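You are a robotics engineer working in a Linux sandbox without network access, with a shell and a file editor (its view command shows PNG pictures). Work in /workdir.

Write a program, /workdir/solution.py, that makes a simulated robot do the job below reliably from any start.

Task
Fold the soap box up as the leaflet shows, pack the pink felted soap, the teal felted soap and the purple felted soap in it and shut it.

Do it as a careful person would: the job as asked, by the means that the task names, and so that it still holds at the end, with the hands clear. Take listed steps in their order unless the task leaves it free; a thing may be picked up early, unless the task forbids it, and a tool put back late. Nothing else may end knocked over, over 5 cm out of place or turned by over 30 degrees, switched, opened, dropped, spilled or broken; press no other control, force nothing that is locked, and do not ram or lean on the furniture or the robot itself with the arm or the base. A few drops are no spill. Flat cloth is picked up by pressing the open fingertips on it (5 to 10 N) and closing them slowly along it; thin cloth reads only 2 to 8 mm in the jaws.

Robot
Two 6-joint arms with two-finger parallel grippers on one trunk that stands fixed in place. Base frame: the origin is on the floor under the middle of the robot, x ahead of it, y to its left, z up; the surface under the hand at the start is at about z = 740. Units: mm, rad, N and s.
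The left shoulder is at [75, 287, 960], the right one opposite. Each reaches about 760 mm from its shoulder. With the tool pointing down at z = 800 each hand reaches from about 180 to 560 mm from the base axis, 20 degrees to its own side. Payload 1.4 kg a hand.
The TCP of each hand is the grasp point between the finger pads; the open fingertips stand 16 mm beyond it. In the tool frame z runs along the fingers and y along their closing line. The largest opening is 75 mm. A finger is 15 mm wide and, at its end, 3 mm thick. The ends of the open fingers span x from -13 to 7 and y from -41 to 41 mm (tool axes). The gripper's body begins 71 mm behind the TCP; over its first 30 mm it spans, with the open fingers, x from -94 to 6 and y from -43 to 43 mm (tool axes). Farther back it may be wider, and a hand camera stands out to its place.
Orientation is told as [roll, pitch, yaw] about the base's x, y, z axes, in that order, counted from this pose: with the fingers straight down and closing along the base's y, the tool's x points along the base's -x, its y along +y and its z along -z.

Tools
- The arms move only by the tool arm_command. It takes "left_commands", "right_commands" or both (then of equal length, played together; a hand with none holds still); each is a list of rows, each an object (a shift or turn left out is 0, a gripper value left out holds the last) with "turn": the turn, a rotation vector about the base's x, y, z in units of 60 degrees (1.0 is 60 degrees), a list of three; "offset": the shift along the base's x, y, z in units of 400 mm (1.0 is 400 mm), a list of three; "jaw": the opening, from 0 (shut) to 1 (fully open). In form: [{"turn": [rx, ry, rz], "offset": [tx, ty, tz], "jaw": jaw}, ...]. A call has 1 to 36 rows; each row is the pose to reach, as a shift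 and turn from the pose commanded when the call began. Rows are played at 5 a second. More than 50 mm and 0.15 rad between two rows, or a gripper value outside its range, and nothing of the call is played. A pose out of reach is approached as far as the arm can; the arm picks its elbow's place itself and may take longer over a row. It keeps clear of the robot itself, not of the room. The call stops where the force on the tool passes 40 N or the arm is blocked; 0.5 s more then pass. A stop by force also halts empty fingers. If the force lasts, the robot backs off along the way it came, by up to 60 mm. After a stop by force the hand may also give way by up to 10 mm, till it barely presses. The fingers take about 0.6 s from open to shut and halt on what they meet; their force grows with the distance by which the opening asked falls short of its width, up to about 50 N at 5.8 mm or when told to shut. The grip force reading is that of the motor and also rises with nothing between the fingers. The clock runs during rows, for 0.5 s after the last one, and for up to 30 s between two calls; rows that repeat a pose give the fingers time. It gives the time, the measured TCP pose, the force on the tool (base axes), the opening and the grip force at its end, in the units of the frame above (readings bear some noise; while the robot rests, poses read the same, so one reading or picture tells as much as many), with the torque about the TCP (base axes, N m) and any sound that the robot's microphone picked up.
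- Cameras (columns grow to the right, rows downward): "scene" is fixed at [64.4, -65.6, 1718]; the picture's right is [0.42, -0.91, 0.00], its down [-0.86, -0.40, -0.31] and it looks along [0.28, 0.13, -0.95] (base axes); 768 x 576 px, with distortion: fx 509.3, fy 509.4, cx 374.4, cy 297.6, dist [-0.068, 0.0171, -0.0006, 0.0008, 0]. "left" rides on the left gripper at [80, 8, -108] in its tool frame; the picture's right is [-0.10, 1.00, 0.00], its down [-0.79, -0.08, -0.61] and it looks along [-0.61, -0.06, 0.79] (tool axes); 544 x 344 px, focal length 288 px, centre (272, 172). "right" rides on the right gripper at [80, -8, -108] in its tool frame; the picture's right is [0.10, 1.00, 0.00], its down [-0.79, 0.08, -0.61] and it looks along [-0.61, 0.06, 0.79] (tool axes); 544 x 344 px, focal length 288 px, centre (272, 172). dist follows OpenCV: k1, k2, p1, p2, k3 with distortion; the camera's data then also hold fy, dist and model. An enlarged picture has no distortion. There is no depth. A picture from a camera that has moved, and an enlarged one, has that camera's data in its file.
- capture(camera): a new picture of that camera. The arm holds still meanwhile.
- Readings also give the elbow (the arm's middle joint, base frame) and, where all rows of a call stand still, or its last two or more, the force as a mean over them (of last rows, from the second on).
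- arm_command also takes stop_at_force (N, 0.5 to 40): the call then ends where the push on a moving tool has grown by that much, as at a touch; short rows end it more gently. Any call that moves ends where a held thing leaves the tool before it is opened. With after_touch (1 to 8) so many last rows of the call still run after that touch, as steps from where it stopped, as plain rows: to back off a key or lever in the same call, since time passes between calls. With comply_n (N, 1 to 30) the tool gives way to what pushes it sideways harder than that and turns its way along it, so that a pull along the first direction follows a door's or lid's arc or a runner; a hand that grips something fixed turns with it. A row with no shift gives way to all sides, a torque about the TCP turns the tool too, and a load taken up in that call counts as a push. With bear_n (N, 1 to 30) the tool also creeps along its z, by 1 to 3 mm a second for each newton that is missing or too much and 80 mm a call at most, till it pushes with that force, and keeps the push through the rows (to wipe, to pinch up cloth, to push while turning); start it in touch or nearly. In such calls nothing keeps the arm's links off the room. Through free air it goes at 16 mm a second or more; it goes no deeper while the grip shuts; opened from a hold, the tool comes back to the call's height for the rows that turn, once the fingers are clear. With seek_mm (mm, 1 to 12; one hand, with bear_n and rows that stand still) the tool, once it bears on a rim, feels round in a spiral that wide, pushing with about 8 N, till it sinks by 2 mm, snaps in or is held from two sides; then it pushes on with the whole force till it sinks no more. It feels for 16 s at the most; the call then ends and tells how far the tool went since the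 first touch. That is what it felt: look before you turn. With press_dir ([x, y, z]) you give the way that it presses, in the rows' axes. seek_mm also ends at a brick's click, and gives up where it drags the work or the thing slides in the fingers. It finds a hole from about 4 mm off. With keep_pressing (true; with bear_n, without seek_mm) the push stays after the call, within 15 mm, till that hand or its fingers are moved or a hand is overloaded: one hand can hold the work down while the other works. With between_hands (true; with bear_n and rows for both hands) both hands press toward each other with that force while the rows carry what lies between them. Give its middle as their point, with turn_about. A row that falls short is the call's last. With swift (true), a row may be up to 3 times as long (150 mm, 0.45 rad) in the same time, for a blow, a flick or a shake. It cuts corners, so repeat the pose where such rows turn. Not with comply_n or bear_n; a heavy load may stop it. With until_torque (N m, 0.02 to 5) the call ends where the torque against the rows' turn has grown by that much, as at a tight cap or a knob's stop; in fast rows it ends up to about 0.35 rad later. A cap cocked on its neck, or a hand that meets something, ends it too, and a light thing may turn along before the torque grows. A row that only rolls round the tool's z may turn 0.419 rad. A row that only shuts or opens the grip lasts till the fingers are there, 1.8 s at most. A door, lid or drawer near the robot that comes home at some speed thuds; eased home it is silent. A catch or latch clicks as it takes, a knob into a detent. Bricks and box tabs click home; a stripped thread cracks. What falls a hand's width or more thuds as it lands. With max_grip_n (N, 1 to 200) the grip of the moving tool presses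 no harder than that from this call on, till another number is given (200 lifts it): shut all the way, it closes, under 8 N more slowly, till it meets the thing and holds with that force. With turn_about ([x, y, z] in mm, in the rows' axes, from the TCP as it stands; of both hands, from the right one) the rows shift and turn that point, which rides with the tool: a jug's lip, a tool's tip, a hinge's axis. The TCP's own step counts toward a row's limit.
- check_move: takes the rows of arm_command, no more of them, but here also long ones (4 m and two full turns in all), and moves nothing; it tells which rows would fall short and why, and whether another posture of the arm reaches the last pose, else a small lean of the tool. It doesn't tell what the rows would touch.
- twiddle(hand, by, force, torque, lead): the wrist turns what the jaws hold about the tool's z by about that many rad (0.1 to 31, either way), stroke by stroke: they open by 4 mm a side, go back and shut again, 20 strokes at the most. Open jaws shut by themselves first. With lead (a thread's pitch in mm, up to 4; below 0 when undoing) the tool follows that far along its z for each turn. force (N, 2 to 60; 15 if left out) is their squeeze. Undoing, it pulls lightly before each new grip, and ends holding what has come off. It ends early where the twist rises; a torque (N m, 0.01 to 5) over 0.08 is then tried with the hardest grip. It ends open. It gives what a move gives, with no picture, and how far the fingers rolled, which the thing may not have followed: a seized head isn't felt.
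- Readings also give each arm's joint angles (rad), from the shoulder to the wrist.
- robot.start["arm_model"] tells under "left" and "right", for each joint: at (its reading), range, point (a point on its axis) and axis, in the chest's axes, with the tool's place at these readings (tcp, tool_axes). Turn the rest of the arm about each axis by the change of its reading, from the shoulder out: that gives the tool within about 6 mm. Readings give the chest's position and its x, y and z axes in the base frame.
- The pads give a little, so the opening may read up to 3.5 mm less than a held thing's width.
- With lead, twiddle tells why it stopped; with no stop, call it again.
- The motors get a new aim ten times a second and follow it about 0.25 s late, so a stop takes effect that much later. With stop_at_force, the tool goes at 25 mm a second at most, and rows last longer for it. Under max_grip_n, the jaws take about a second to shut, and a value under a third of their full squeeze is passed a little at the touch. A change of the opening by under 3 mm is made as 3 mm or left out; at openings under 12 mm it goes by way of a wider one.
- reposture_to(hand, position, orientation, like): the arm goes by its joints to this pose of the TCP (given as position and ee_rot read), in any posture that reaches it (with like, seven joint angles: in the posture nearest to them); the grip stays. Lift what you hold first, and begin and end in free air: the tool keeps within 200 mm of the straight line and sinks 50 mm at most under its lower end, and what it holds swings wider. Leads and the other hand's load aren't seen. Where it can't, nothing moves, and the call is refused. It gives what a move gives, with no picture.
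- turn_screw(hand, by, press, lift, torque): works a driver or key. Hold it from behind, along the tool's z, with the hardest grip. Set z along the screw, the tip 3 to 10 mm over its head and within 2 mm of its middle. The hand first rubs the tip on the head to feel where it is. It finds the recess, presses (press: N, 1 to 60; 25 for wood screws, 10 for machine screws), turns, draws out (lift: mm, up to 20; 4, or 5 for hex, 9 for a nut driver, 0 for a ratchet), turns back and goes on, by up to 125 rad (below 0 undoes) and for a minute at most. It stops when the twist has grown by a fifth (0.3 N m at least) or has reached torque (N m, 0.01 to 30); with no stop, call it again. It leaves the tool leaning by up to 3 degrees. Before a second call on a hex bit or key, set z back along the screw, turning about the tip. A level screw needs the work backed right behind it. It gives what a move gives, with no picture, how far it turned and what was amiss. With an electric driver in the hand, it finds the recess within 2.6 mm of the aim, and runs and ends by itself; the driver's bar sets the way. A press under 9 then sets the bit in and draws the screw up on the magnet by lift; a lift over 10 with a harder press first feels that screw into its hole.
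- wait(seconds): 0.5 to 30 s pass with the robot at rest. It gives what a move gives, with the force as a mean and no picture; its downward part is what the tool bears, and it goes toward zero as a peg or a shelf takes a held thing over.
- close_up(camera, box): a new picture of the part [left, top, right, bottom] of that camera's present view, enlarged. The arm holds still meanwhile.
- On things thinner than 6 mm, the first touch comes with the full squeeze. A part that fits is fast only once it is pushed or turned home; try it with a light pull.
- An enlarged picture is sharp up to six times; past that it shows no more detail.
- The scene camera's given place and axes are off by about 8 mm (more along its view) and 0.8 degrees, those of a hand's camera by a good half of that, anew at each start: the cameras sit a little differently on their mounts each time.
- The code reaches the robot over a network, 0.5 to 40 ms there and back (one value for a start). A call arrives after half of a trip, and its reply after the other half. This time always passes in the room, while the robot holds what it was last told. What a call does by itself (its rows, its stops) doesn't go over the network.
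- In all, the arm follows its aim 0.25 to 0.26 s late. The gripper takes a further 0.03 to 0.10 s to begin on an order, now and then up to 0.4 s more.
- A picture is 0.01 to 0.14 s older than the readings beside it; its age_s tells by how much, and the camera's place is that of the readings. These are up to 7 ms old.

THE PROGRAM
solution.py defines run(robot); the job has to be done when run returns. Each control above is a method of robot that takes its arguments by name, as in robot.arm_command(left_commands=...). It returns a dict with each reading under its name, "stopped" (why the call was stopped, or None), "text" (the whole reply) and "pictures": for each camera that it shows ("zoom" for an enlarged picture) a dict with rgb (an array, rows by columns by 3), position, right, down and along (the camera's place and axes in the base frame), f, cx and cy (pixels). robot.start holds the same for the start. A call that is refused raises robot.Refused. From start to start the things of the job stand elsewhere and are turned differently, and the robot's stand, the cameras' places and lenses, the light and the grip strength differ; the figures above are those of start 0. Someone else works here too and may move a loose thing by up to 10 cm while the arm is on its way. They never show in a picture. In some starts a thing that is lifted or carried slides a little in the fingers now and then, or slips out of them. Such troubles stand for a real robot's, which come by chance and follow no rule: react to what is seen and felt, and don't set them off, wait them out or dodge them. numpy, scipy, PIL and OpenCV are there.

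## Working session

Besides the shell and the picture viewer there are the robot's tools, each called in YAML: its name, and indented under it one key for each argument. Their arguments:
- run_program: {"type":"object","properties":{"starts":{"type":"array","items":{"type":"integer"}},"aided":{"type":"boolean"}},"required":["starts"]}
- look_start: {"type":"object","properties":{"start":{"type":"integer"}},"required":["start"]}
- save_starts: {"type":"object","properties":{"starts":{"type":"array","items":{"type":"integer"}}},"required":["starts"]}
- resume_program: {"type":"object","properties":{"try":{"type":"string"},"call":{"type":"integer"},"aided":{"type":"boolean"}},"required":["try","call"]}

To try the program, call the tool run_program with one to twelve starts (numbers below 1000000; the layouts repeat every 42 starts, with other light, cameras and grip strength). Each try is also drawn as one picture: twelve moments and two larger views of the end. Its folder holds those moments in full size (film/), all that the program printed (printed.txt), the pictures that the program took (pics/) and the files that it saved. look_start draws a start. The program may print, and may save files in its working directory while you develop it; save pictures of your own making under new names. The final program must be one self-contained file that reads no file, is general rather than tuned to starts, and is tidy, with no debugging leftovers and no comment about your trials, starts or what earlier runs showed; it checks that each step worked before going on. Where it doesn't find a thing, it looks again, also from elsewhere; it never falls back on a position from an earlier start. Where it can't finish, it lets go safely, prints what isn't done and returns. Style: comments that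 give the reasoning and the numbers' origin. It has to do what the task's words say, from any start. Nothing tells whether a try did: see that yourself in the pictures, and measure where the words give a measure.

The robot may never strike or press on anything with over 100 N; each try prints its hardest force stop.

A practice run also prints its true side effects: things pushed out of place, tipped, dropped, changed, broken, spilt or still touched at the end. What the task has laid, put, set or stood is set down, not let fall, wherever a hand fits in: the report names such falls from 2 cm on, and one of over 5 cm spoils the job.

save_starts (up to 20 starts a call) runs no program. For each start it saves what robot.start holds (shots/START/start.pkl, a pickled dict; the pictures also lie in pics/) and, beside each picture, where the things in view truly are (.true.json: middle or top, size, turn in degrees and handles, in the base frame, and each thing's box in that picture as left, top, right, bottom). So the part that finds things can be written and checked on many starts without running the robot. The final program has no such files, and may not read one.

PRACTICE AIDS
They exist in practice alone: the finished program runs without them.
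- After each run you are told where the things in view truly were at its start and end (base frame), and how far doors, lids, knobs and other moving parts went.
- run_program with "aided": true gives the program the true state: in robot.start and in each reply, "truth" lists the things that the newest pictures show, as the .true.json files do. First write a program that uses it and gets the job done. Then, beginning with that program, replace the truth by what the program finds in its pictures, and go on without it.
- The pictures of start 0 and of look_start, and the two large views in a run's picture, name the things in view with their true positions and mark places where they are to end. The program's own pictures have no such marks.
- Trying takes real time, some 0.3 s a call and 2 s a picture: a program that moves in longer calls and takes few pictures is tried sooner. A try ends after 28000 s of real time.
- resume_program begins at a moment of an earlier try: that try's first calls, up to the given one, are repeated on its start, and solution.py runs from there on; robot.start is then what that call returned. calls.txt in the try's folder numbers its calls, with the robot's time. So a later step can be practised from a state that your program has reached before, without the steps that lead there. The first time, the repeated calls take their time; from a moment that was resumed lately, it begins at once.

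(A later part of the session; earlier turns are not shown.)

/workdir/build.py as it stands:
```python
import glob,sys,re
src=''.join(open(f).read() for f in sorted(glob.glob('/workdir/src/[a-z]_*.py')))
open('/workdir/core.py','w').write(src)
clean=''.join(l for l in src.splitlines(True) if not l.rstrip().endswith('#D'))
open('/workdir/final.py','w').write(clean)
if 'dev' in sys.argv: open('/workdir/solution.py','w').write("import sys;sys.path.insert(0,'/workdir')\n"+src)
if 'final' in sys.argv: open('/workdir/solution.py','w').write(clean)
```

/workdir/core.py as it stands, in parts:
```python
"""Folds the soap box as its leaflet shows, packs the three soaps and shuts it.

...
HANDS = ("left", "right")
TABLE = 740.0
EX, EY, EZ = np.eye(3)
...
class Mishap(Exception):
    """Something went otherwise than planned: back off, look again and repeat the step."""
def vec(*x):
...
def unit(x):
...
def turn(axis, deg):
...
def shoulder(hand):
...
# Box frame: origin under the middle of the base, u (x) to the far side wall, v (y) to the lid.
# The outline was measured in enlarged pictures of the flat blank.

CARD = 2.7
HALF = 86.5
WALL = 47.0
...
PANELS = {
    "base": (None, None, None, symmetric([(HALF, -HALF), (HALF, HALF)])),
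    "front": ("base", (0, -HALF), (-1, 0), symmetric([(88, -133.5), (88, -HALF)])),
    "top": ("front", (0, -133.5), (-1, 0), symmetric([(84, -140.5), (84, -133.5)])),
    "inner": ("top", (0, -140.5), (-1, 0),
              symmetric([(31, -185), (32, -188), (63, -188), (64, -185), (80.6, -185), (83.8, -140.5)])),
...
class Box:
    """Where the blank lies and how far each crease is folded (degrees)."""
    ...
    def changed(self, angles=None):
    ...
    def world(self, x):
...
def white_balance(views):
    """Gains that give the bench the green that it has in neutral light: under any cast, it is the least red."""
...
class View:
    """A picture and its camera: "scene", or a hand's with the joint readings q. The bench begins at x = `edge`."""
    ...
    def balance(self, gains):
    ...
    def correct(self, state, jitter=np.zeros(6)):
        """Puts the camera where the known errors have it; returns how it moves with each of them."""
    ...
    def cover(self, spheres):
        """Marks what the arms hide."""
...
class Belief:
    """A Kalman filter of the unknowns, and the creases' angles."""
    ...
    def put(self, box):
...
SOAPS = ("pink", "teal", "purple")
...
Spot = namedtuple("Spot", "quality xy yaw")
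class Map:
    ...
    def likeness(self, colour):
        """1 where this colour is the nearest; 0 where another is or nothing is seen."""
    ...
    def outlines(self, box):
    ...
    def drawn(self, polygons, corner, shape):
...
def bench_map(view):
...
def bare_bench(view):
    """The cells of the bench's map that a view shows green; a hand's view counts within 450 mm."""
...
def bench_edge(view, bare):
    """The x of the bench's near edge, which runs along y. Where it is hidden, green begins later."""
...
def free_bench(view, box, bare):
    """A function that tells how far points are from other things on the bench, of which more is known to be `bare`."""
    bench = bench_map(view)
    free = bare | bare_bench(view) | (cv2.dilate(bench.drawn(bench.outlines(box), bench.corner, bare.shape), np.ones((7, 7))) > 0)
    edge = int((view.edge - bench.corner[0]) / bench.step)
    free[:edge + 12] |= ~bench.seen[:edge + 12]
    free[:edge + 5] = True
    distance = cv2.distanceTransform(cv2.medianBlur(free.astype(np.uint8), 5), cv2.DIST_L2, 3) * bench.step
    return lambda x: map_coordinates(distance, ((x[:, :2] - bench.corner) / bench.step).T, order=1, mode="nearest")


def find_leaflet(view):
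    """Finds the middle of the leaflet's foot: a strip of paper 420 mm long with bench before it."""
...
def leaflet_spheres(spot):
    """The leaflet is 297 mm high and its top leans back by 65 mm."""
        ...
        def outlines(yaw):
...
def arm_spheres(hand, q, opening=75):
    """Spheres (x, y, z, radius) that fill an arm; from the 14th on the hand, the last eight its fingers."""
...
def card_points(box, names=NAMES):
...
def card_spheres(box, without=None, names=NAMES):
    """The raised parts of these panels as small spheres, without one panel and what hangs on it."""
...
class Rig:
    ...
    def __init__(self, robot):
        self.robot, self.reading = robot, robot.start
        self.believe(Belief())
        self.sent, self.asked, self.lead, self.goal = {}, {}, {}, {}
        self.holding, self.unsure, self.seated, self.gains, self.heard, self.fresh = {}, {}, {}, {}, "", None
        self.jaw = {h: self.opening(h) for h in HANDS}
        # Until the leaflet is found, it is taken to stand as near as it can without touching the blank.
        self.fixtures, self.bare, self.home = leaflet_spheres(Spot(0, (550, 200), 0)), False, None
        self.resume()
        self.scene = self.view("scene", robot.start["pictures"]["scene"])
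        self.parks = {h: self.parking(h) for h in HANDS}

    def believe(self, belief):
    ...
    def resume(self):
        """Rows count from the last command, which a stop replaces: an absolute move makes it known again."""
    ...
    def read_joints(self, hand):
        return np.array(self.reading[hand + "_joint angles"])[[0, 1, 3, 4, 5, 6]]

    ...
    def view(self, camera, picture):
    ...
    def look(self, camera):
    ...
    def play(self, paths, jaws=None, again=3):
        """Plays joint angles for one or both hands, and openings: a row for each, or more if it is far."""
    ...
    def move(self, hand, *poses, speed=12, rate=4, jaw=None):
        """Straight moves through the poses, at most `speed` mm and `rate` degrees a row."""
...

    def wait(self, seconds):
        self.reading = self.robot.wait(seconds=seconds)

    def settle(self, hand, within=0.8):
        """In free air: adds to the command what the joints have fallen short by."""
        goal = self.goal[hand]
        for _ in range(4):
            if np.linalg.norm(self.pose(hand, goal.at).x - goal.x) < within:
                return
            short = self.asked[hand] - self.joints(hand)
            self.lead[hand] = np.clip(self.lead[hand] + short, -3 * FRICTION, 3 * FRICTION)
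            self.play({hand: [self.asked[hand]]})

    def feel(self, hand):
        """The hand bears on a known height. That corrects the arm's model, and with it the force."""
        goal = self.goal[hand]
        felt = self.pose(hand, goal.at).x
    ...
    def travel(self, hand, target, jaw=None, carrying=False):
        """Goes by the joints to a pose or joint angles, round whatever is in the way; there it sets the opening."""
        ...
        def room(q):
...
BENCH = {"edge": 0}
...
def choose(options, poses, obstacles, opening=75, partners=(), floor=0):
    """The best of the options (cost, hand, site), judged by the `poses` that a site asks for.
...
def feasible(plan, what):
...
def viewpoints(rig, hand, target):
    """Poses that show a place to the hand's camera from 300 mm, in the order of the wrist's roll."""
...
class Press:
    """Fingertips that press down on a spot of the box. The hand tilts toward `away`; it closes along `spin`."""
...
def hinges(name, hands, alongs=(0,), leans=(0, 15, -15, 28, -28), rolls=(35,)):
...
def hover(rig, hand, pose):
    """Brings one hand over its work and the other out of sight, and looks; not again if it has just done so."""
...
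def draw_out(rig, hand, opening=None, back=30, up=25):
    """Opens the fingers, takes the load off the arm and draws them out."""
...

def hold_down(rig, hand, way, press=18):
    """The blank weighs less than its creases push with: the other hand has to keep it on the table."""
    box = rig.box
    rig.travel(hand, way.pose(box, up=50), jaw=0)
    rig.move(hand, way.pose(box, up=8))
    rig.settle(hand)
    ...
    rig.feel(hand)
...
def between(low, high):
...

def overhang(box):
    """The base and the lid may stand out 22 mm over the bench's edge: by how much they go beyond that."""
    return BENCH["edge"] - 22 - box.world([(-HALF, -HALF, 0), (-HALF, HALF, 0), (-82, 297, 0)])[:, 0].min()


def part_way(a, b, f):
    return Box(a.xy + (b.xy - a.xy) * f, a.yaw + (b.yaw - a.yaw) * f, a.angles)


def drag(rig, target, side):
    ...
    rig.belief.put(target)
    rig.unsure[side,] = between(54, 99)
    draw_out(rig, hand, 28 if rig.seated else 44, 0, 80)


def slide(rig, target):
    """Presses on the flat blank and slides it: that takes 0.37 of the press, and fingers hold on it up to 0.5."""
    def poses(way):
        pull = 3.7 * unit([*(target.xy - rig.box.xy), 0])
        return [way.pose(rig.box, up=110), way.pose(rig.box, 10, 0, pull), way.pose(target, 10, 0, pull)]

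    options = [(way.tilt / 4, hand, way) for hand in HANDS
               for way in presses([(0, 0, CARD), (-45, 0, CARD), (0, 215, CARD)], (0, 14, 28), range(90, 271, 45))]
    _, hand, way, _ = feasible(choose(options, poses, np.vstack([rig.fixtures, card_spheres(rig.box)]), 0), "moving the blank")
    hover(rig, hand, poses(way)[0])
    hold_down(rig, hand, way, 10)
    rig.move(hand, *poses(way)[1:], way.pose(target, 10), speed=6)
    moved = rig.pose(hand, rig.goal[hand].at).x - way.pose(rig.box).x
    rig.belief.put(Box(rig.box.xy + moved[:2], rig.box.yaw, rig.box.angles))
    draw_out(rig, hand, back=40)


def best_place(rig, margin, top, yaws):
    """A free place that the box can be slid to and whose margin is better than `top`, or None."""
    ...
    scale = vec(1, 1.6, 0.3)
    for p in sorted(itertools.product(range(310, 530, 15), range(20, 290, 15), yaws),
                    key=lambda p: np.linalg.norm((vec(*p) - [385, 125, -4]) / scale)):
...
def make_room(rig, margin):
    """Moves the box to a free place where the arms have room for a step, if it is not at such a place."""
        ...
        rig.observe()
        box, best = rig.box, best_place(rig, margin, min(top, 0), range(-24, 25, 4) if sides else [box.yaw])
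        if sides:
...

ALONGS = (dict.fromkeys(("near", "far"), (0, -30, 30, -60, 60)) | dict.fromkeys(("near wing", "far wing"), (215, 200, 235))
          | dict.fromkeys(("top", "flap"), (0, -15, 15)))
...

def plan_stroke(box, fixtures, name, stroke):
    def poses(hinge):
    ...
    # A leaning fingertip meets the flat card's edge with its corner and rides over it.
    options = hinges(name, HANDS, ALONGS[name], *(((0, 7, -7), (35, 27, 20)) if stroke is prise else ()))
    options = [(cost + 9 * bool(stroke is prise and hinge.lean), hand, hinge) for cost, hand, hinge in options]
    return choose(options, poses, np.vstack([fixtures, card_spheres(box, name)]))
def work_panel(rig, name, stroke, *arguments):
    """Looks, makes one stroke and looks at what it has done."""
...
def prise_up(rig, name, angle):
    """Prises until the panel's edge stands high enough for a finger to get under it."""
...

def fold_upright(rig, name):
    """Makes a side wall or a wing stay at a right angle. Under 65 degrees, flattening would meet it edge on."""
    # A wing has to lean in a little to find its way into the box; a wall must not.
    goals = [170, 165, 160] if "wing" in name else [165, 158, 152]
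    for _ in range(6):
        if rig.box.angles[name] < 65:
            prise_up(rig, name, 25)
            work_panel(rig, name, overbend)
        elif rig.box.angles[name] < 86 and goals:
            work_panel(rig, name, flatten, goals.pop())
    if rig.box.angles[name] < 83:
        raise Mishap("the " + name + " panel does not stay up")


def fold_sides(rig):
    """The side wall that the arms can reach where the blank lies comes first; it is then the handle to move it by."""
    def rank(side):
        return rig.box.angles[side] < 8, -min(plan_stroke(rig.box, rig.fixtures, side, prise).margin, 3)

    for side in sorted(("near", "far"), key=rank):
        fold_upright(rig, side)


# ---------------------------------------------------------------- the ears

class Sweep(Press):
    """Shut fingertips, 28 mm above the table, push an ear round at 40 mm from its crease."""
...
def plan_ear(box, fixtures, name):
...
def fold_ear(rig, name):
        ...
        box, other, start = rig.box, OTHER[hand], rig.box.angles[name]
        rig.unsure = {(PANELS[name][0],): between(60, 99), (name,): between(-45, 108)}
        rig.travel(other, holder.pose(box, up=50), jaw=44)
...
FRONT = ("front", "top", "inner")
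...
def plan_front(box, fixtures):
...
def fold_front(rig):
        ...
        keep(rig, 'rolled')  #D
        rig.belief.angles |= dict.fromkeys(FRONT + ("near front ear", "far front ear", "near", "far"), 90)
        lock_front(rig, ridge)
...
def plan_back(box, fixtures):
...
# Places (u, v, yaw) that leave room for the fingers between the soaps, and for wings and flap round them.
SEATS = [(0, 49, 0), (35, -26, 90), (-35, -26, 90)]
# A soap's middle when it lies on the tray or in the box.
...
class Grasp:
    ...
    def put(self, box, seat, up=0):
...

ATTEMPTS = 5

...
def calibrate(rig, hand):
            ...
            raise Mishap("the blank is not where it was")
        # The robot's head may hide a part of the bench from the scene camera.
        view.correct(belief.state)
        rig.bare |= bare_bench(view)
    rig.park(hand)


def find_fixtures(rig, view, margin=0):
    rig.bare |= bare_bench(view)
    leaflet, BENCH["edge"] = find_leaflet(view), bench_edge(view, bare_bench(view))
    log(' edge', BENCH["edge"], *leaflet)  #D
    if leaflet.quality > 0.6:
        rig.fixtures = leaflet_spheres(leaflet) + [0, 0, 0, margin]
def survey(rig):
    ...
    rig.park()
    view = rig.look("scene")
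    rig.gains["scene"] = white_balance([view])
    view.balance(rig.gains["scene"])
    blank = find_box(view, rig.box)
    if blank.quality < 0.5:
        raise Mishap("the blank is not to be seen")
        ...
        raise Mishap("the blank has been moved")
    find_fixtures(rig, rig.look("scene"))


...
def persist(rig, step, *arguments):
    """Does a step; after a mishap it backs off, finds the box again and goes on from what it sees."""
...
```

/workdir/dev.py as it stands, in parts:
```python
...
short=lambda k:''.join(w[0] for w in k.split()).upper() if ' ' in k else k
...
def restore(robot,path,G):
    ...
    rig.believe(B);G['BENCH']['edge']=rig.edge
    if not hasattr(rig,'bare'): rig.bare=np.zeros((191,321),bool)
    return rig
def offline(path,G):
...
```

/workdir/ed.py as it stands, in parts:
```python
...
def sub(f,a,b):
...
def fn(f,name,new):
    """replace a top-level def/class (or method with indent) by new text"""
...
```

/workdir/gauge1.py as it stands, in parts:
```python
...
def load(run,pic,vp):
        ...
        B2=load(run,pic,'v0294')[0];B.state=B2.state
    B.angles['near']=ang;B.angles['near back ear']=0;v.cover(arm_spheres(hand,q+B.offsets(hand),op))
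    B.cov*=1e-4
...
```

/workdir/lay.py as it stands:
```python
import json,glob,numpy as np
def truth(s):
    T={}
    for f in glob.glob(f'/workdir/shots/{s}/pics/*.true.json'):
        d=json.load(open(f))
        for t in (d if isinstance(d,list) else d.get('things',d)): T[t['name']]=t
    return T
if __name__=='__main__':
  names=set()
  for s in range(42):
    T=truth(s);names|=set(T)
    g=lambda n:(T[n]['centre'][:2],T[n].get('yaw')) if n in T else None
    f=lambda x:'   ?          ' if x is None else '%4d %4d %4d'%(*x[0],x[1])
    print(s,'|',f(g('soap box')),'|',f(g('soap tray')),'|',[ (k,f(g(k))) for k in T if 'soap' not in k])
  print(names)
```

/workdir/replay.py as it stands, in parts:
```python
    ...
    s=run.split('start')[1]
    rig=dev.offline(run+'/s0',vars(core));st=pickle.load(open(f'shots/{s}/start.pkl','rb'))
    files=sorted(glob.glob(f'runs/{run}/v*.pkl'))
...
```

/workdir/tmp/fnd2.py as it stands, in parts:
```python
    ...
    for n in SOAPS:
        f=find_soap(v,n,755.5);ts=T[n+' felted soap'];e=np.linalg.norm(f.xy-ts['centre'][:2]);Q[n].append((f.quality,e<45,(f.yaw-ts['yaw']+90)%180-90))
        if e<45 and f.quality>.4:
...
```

```bash
cd /workdir && for d in runs/096_*; do echo $d $(stat -c %y $d/s0.pkl | cut -c12-19) $(ls -t $d/v*.pkl | head -1 | xargs stat -c '%y %n' | cut -c12-19,36-); done; for k in 1 2 3 4 5 6 7 8 9 10; do echo -n "$(stat -c %y runs/096_start7/s$k.pkl | cut -c12-19) "; done; grep KEEP runs/096_start7/log.txt | tr '\n' ' '
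cat > t.py <<'E'
import core,dev,pickle,json,glob
from core import *
G=vars(core)
rig=dev.offline('096_start24/s0',G)
d=pickle.load(open('runs/096_start24/v0220.pkl','rb'));B=Belief();B.__dict__.update(d[1]);rig.believe(B)
f=sorted(glob.glob('runs/096_start24/pics/*_scene.png'))[-1]
pic=json.load(open(f[:-4]+'.json'));pic['rgb']=cv2.imread(f)[...,::-1]
v=rig.view('scene',pic);room=free_bench(v,rig.box,rig.bare)
x=np.stack(np.meshgrid(np.arange(100,800,2.),np.arange(-300,700,2.),[0],indexing='ij'),-1)[:,:,0]
D=room(x.reshape(-1,3)).reshape(x.shape[:2])
im=np.dstack([np.clip(D*6,0,255)]*3).astype(np.uint8)
for p in card_points(rig.box): cv2.circle(im,(int((p[1]+300)/2),int((p[0]-100)/2)),1,(0,0,255),-1)
im=im[::-1,::-1]
cv2.imwrite('o.png',np.hstack([im,cv2.resize(pic['rgb'][...,::-1],(467,350))]));print(BENCH)
E
python3 t.py
```

```text
runs/096_start11 05:33:04 05:39:29 runs/096_start11/v0181.pkl
runs/096_start12 05:33:20 05:47:54 runs/096_start12/v0366.pkl
runs/096_start18 05:33:00 05:43:05 runs/096_start18/v0310.pkl
runs/096_start24 05:33:05 05:41:23 runs/096_start24/v0220.pkl
runs/096_start7 05:33:04 06:18:41 runs/096_start7/v1143.pkl
runs/096_start9 05:33:23 06:19:54 runs/096_start9/v1076.pkl
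05:45:25 05:46:46 05:48:38 05:50:07 05:51:29 05:59:15 06:02:10 06:06:49 06:09:39 06:11:23 KEEP s0 call 22 cpu 5 KEEP s1 call 294 cpu 15 KEEP s2 call 324 cpu 16 KEEP s3 call 369 cpu 26 KEEP s4 call 397 cpu 27 KEEP s5 call 424 cpu 29 KEEP rolled call 565 cpu 33 KEEP s6 call 595 cpu 34 KEEP s7 call 651 cpu 36 KEEP s8 call 771 cpu 42 KEEP s9 call 833 cpu 44 KEEP s10 call 864 cpu 46 {'edge': np.float64(192.0)}
```

View /workdir/o.png

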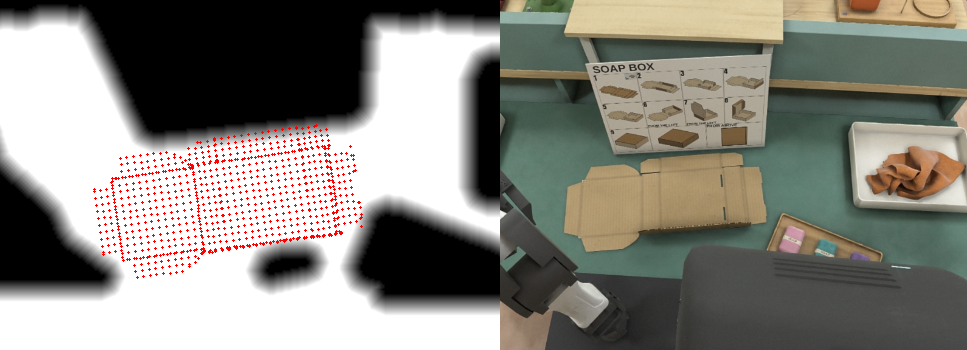

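```bash
cd /workdir && rm -rf src_bak14 && cp -r src src_bak14 && cat > e.py <<'E'
from ed import *
# waits can be stopped too
fn('d','send','''
    def send(self, tool="arm_command", **call):
        """Makes a call; returns its text if it was cut short."""
        try:
            self.reading = getattr(self.robot, tool)(**call)
        except self.robot.Refused:
            self.resume()
            raise
        text = self.reading["text"]
        self.heard += "".join(re.findall("heard:.*", text))
        if self.reading["stopped"] or "out of reach" in text:
            self.resume()
            return text
''')
fn('d','wait','''
    def wait(self, seconds):
        if self.send("wait", seconds=seconds):
            raise Mishap("a hand was overloaded")
''')
sub('d','''            self.play({hand: [self.asked[hand]]})
''','''            self.play({hand: [self.asked[hand]]})
        if np.linalg.norm(self.pose(hand, goal.at).x - goal.x) > 12:
            self.resume()
            raise Mishap("a hand does not get to its place")
''')
sub('f','''def hold_down(rig, hand, way, press=18):''','''def hold_down(rig, hand, way, press=18, opening=0):''')
sub('f','''way.pose(box, up=50), jaw=0)
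    rig.move(hand, way.pose(box, up=8))''','''way.pose(box, up=50), jaw=opening)
    rig.move(hand, way.pose(box, up=8))''')
fn('f','slide','''
def slide(rig, target):
    """Presses the open fingers on the flat blank, which then follows them: the table holds it with 0.37 of the press, they with 0.6."""
    def poses(way, count=2):
        pull = 0.37 * 16 * unit([*(target.xy - rig.box.xy), 0])
        return [way.pose(rig.box, up=110), *(way.pose(part_way(rig.box, target, f), 16, 0, pull) for f in np.linspace(0, 1, count))]

    options = [(tilt / 4, hand, Press(spot, tilt, away, away + spin)) for hand, spot, tilt, away, spin in itertools.product(
        HANDS, [(0, 0, CARD), (-40, 0, CARD), (0, 200, CARD)], (0, 14, 28), range(0, 360, 30), (90, -90))]
    _, hand, way, _ = feasible(choose(options, poses, np.vstack([rig.fixtures, card_spheres(rig.box)])), "moving the blank")
    hover(rig, hand, poses(way)[0])
    hold_down(rig, hand, way, 16, 75)
    rig.move(hand, *poses(way, 6)[1:], way.pose(target, 16), speed=6, rate=2)
    rig.belief.put(target)
    draw_out(rig, hand, back=40)
''')
fn('f','overhang','''
def overhang(box):
    """The base and the lid may stand out 22 mm over the bench's edge: by how much they go beyond that.

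    Before a flat near wall, the finger that prises it needs 25 mm of bench.
    """
    corners = [(-HALF, -HALF, 0), (-HALF, HALF, 0), (-82, 297, 0)] + [(-HALF - WALL - 25 - 22, 0, 0)] * (box.angles["near"] < 20)
    return BENCH["edge"] - 22 - box.world(corners)[:, 0].min()
''')
sub('f','''def best_place(rig, margin, top, yaws):''','''def best_place(rig, margin, top):''')
sub('f','''range(310, 530, 15), range(20, 290, 15), yaws),''','''range(310, 560, 15), range(20, 290, 15), range(-24, 25, 4)),''')
sub('f','''min(top, 0), range(-24, 25, 4) if sides else [box.yaw])''','''min(top, 0))''')
sub('f','''def plan_stroke(box, fixtures, name, stroke):''','''def plan_stroke(box, fixtures, name, stroke, plain=False):
    """A `plain` stroke is made with the full roll and no lean."""''')
sub('f','''    options = hinges(name, HANDS, ALONGS[name], *(((0, 7, -7), (35, 27, 20)) if stroke is prise else ()))
''','''    options = hinges(name, HANDS, ALONGS[name], *([(0,)] if plain else [(0, 7, -7), (35, 27, 20)] if stroke is prise else []))
''')
fn('f','fold_upright','''
def fold_upright(rig, name):
    """Makes a side wall or a wing stay near a right angle. Under 65 degrees, flattening would meet it edge on."""
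    # A wing has to lean in a little to find its way into the box. The front wall draws the sides up by their ears.
    goals, enough = ([170, 165, 160], 86) if "wing" in name else ([156, 152], 81)
    for _ in range(6):
        if rig.box.angles[name] < 65:
            prise_up(rig, name, 25)
            work_panel(rig, name, overbend)
        elif rig.box.angles[name] < enough and goals:
            work_panel(rig, name, flatten, goals.pop())
    if rig.box.angles[name] < enough - 4:
        raise Mishap("the " + name + " panel does not stay up")
''')
fn('f','fold_sides','''
def fold_sides(rig):
    """The side wall that the arms reach better comes first; it is then the handle to move the box by."""
    def comfort(side, box, fixtures):
        return min(plan_stroke(box, fixtures, side, stroke, True).margin for stroke in (prise, overbend)) - 5

    sides = sorted(("near", "far"), key=lambda side: (rig.box.angles[side] < 8, comfort(side, rig.box, rig.fixtures) < 0))
    if rig.box.angles[sides[0]] < 8:
        make_room(rig, functools.partial(comfort, sides[0]))
    for side in sides:
        fold_upright(rig, side)
''')
sub('h','''        # The robot's head may hide a part of the bench from the scene camera.
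        view.correct(belief.state)
        rig.bare |= bare_bench(view)
    rig.park(hand)
''','''        view.correct(belief.state)
        rig.bare |= bare_bench(view)
    # The robot's head and arms may hide the near part of the bench from the scene camera.
    for y in (150, 400) if hand == "left" else (-50,):
        poses = viewpoints(rig, hand, vec(BENCH["edge"] + 110, y, TABLE))
        for pose in poses[len(poses) // 4::len(poses) // 2 + 1]:
            rig.travel(hand, pose)
            rig.bare |= bare_bench(rig.look(hand))
    rig.park(hand)
''')
sub('c','''    free = bare | bare_bench(view) | (cv2.dilate(bench.drawn(bench.outlines(box), bench.corner, bare.shape), np.ones((7, 7))) > 0)
''','''    # The tray has the card's colour, and may have been moved to where the bench was bare.
    own = cv2.dilate(bench.drawn(bench.outlines(box), bench.corner, bare.shape), np.ones((7, 7))) > 0
    free = bare & (bench.likeness("card") < 0.5) | bare_bench(view) | own
''')
sub('h','''    find_fixtures(rig, rig.look("scene"))
''','''    view = rig.look("scene")
    find_fixtures(rig, view)
    bench = bench_map(view)
    rig.bare |= bench.drawn(bench.outlines(rig.box), bench.corner, rig.bare.shape) > 0
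''')
sub('h','ATTEMPTS = 5','ATTEMPTS = 10')
sub('g','SEATS = [(0, 49, 0), (35, -26, 90), (-35, -26, 90)]','SEATS = [(0, 41, 0), (35, -29, 90), (-35, -29, 90)]')
E
python3 e.py && python3 build.py dev && cat > chain.py <<'E'
import sys,pickle,time,core,dev,io
from core import *
from lay import truth as tr
G=vars(core)
def rect_dist(c,yaw,half):
    R=turn(EZ,yaw)[:2,:2]
    return lambda x: np.linalg.norm(np.maximum(abs((x[:,:2]-c)@R)-half,0),axis=1)
def one(s):
    st=pickle.load(open(f'shots/{s}/start.pkl','rb'));T=tr(s)
    v=View(st['pictures']['scene'],'scene',1,0);v.balance(white_balance([v]))
    v.cover(np.vstack([arm_spheres(h,np.array(st[h+'_joint angles'])[[0,1,3,4,5,6]]) for h in HANDS]))
    lf=find_leaflet(v);BENCH['edge']=bench_edge(v,bare_bench(v))
    if 'leaflet' in T: lf=Spot(1,vec(*T['leaflet']['centre'][:2])-[48,0],T['leaflet']['yaw']+90)
    so=[T[c+' felted soap'] for c in SOAPS if c+' felted soap' in T]
    tray=rect_dist(np.mean([t['centre'][:2] for t in so],0),so[0]['yaw'],vec(65,135))
    leaf=rect_dist(lf.xy+[40,0],lf.yaw,vec(40,210))
    G['free_bench']=lambda *a:(lambda x:np.minimum(tray(x),leaf(x)))
    class R:
        fixtures=leaflet_spheres(lf);home=None;bare=None
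        box=Box(T['soap box']['centre'][:2],T['soap box']['yaw'])
        park=observe=look=lambda *a,**k:None
    r=R();out=[f'{s} e{BENCH["edge"]:.0f} lf{lf.xy[0]:.0f}({lf.quality:.1f})']
    def mv(k):
        def f(rig,t,*a):
            rig.box=t;out.append(f'[{k}{t.xy[0]:.0f},{t.xy[1]:.0f},{t.yaw:.0f}]')
        return f
    G['drag'],G['slide']=mv('d'),mv('S')
    def need(tag,m,then={}):
        make_room(r,m);x=m(r.box,r.fixtures)
        if x<2: out.append(f'{tag}:{x:.0f}')
        r.box=r.box.changed(then)
    def panel(rig,n,end=86):
        for st_,a in ((prise,27),(overbend,72),(flatten,end)): need(n+st_.__name__[:2],lambda b,f:plan_stroke(b,f,n,st_).margin,{n:a})
    G['fold_upright']=panel
    fold_sides(r)
    for n in ('far front ear','near front ear','far back ear','near back ear'): need(dev.short(n),lambda b,f:plan_ear(b,f,n).margin,{n:92})
    need('top',lambda b,f:plan_stroke(b,f,'top',prise).margin,{'top':25})
    need('front',lambda b,f:plan_front(b,f).margin,dict.fromkeys(FRONT,90))
    need('flap',lambda b,f:plan_stroke(b,f,'flap',prise).margin,{'flap':25})
    need('back',lambda b,f:plan_back(b,f).margin,{'flap':42,'back':5})
    panel(r,'near wing',94);panel(r,'far wing',94)
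    need('fin',room_to_finish)
    print(*out,flush=True)
dev.D.out=io.StringIO()
for s in map(int,sys.argv[1:]):
    try: one(s)
    except Exception as e: print(s,'ERR',repr(e))
E
(timeout 570 python3 chain.py $(seq 0 2 41) > tmp/c0.txt 2>&1 &); timeout 570 python3 chain.py $(seq 1 2 41) > tmp/c1.txt 2>&1; sleep 5; sort -n tmp/c0.txt tmp/c1.txt
```

```text
0 e168 lf716(0.1) [d385,125,-4] top:-1
1 e352 lf756(0.8) [S430,170,-4] [d445,170,-8] [d445,170,-12] [d460,170,-4] [d460,170,0] [d445,155,0] near wingpr:0 [d430,125,-4]
2 e176 lf724(0.1) [d385,155,-4] top:-1
3 e192 lf612(0.9) [d385,125,-4] [d400,95,0] [d370,125,-4]
4 e168 lf896(0.3) [d385,125,-4] [d400,95,0]
5 e228 lf652(0.3) [d385,125,-4] top:-1
6 e232 lf848(0.3) [d385,185,-4] top:-1
7 e336 lf756(0.7) [d415,125,-4] [d430,125,-8] [d445,125,-4]
8 e232 lf640(0.8) [d385,125,-4] [d400,95,0]
9 e204 lf596(0.8) [d385,170,-4] top:-1 front:2 [d370,125,0]
10 e196 lf608(0.6) [d385,245,-4] [d355,245,-4] top:-1 [d385,155,-4]
11 e336 lf732(0.7) [S490,215,16] [d415,125,-4] [d430,125,-8] [d445,125,-4]
12 e248 lf668(0.8) [d385,125,-4] top:-1
13 e256 lf652(0.5) [d400,200,-8] top:-1 [d385,125,-4]
14 e248 lf672(0.7) [S415,125,-4] [d385,125,-4] [d400,95,0]
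15 e188 lf608(0.8) [d385,215,-4] top:-1 [d370,215,-4] [d385,125,-4]
16 e268 lf688(0.7) [S430,170,-4] [d385,170,-4] top:-1
17 e288 lf712(0.7) [S445,140,8] [d385,140,-4] NBE:1 top:-1
18 e180 lf553(1.0) [d385,185,-4] [d355,185,-4] top:-1 [d400,185,0] [d355,125,4] far wingov:1
19 e284 lf700(0.8) [d385,185,-4] top:-1
20 e188 lf616(0.2) [d385,125,-4] [d400,95,0] [d370,125,-4]
21 e196 lf816(0.3) [d385,185,-4] top:-1
22 e290 lf720(0.8) [d385,125,-4] [d400,125,-4] [d400,95,0]
23 e180 lf692(0.1) [d385,125,-4] [d400,95,0]
24 e148 lf552(1.0) [d385,185,0] [d370,185,-4] [d430,155,12] [d355,110,8] far wingov:1
25 e208 lf612(0.8) [d385,155,-4] top:-1 front:2
26 e184 lf740(0.3) [d385,125,-4] top:-1
27 e336 lf744(0.8) [S490,215,16] [d415,125,-4] [d430,125,-8] [d445,125,-4]
28 e284 lf700(0.7) [d385,125,-4] [d400,95,0]
29 e248 lf668(0.6) [d385,125,-4] [d400,95,0]
30 e188 lf584(0.2) [d385,125,-4] [d400,95,0] [d370,125,0]
31 e176 lf884(0.2) [d385,125,-4] top:-1
32 e152 lf876(0.2) [d385,140,-4] top:-1
33 e240 lf656(0.8) [d385,125,-4] [d400,95,0]
34 e176 lf572(0.8) [d385,125,-4] [d370,125,-4] [d415,125,4] [d370,125,4]
35 e184 lf612(0.3) [d385,125,-4] [d415,110,0] [d385,125,-4]
36 e284 lf708(0.8) [d385,155,-4] top:-1
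37 e192 lf602(1.0) [d385,215,-4] top:-1 [d370,215,-4] [d385,125,-4]
38 e180 lf728(0.2) [d385,155,-4] top:-1
39 e264 lf688(0.8) [d385,170,-4] top:-1
40 e292 lf704(0.9) [d385,125,-4] NFE:2 [d400,125,-4] [d400,95,0]
41 e228 lf640(0.8) [S385,125,-8] [d385,125,-4] top:-1
```

```bash
cd /workdir && cat > e.py <<'E'
from ed import *
sub('f','''    rig.unsure[side,] = between(54, 99)
''','''    rig.unsure[side,] = box.angles[side] + between(-3, 6)
''')
sub('f','''{(PANELS[name][0],): between(60, 99),''','''{(PANELS[name][0],): between(78, 96),''')
sub('f','''        elif rig.box.angles[name] < enough and goals:
            work_panel(rig, name, flatten, goals.pop())
''','''        elif goals and (rig.box.angles[name] < enough or name not in rig.flattened):
            work_panel(rig, name, flatten, goals.pop())
            rig.flattened.add(name)
''')
sub('d','''        self.holding, self.unsure, self.seated, self.gains, self.heard, self.fresh = {}, {}, {}, {}, "", None
''','''        self.holding, self.unsure, self.seated, self.gains = {}, {}, {}, {}
        self.flattened, self.heard, self.fresh = set(), "", None
''')
sub('/workdir/dev.py',"    if not hasattr(rig,'bare')","    if not hasattr(rig,'flattened'): rig.flattened=set()\n    if not hasattr(rig,'bare')")
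E
python3 e.py; python3 build.py dev; cat > t.py <<'E'
from core import *
from lay import truth as tr
for s in range(42):
    T=tr(s);so=[T[c+' felted soap'] for c in SOAPS if c+' felted soap' in T]
    d=[np.linalg.norm(vec(*t['centre'][:2])-shoulder('right')[:2]) for t in so]
    if max(d)>535 or min(t['centre'][0] for t in so)<290: print(s,[t['centre'][:2] for t in so],so[0]['yaw'],np.round(d))
E
python3 t.py
```

```text
3 [[326.0, -362.0], [308.0, -279.0], [289.0, -196.0]] 13.0 [273. 249. 252.]
7 [[469.0, -190.0], [554.0, -181.0], [638.0, -172.0]] -84.0 [424. 508. 592.]
8 [[686.0, -262.0], [601.0, -267.0], [516.0, -272.0]] 93.0 [627. 542. 457.]
10 [[277.0, -59.0], [361.0, -46.0], [445.0, -34.0]] -82.0 [324. 394. 468.]
16 [[462.0, -111.0], [547.0, -120.0], [631.0, -129.0]] -96.0 [444. 519. 596.]
17 [[679.0, -150.0], [594.0, -145.0], [509.0, -140.0]] 87.0 [637. 556. 477.]
18 [[392.0, -99.0], [477.0, -104.0], [562.0, -109.0]] -94.0 [388. 461. 537.]
20 [[250.0, -245.0], [335.0, -252.0], [420.0, -260.0]] -95.0 [198. 279. 362.]
23 [[282.0, -200.0], [273.0, -284.0], [264.0, -369.0]] 174.0 [243. 214. 215.]
24 [[295.0, -86.0], [265.0, -165.0], [235.0, -244.0]] 159.0 [318. 245. 184.]
25 [[485.0, -131.0], [569.0, -140.0], [654.0, -150.0]] -97.0 [457. 534. 613.]
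27 [[642.0, -252.0], [557.0, -249.0], [472.0, -247.0]] 89.0 [584. 500. 415.]
28 [[742.0, -239.0], [657.0, -248.0], [573.0, -256.0]] 96.0 [685. 599. 515.]
29 [[526.0, -221.0], [609.0, -240.0], [691.0, -259.0]] -103.0 [473. 552. 632.]
30 [[259.0, -189.0], [343.0, -200.0], [427.0, -211.0]] -97.0 [228. 300. 378.]
31 [[452.0, -161.0], [537.0, -151.0], [621.0, -140.0]] -83.0 [416. 500. 583.]
33 [[515.0, -318.0], [600.0, -316.0], [685.0, -314.0]] -89.0 [455. 540. 625.]
35 [[425.0, -246.0], [351.0, -204.0], [278.0, -162.0]] 60.0 [369. 306. 258.]
41 [[458.0, -163.0], [542.0, -155.0], [627.0, -147.0]] -85.0 [421. 503. 587.]
```

```bash
cd /workdir && cat > pk.py <<'E'
G=type(rig).view.__globals__
G['overhang']=lambda box: BENCH["edge"] - 22 - box.world([(-HALF, -HALF, 0), (-HALF, HALF, 0), (-82, 297, 0)])[:, 0].min()
try: persist(rig,pack);log('PACKED')
except GiveUp as e: log('GIVEUP',e)
except Exception:
    import traceback;log('CRASH',traceback.format_exc()[-900:])
E
echo '{"attempts":2,"last":0,"after":"pk.py"}' > cfg.json
```

```text
(no output)
```

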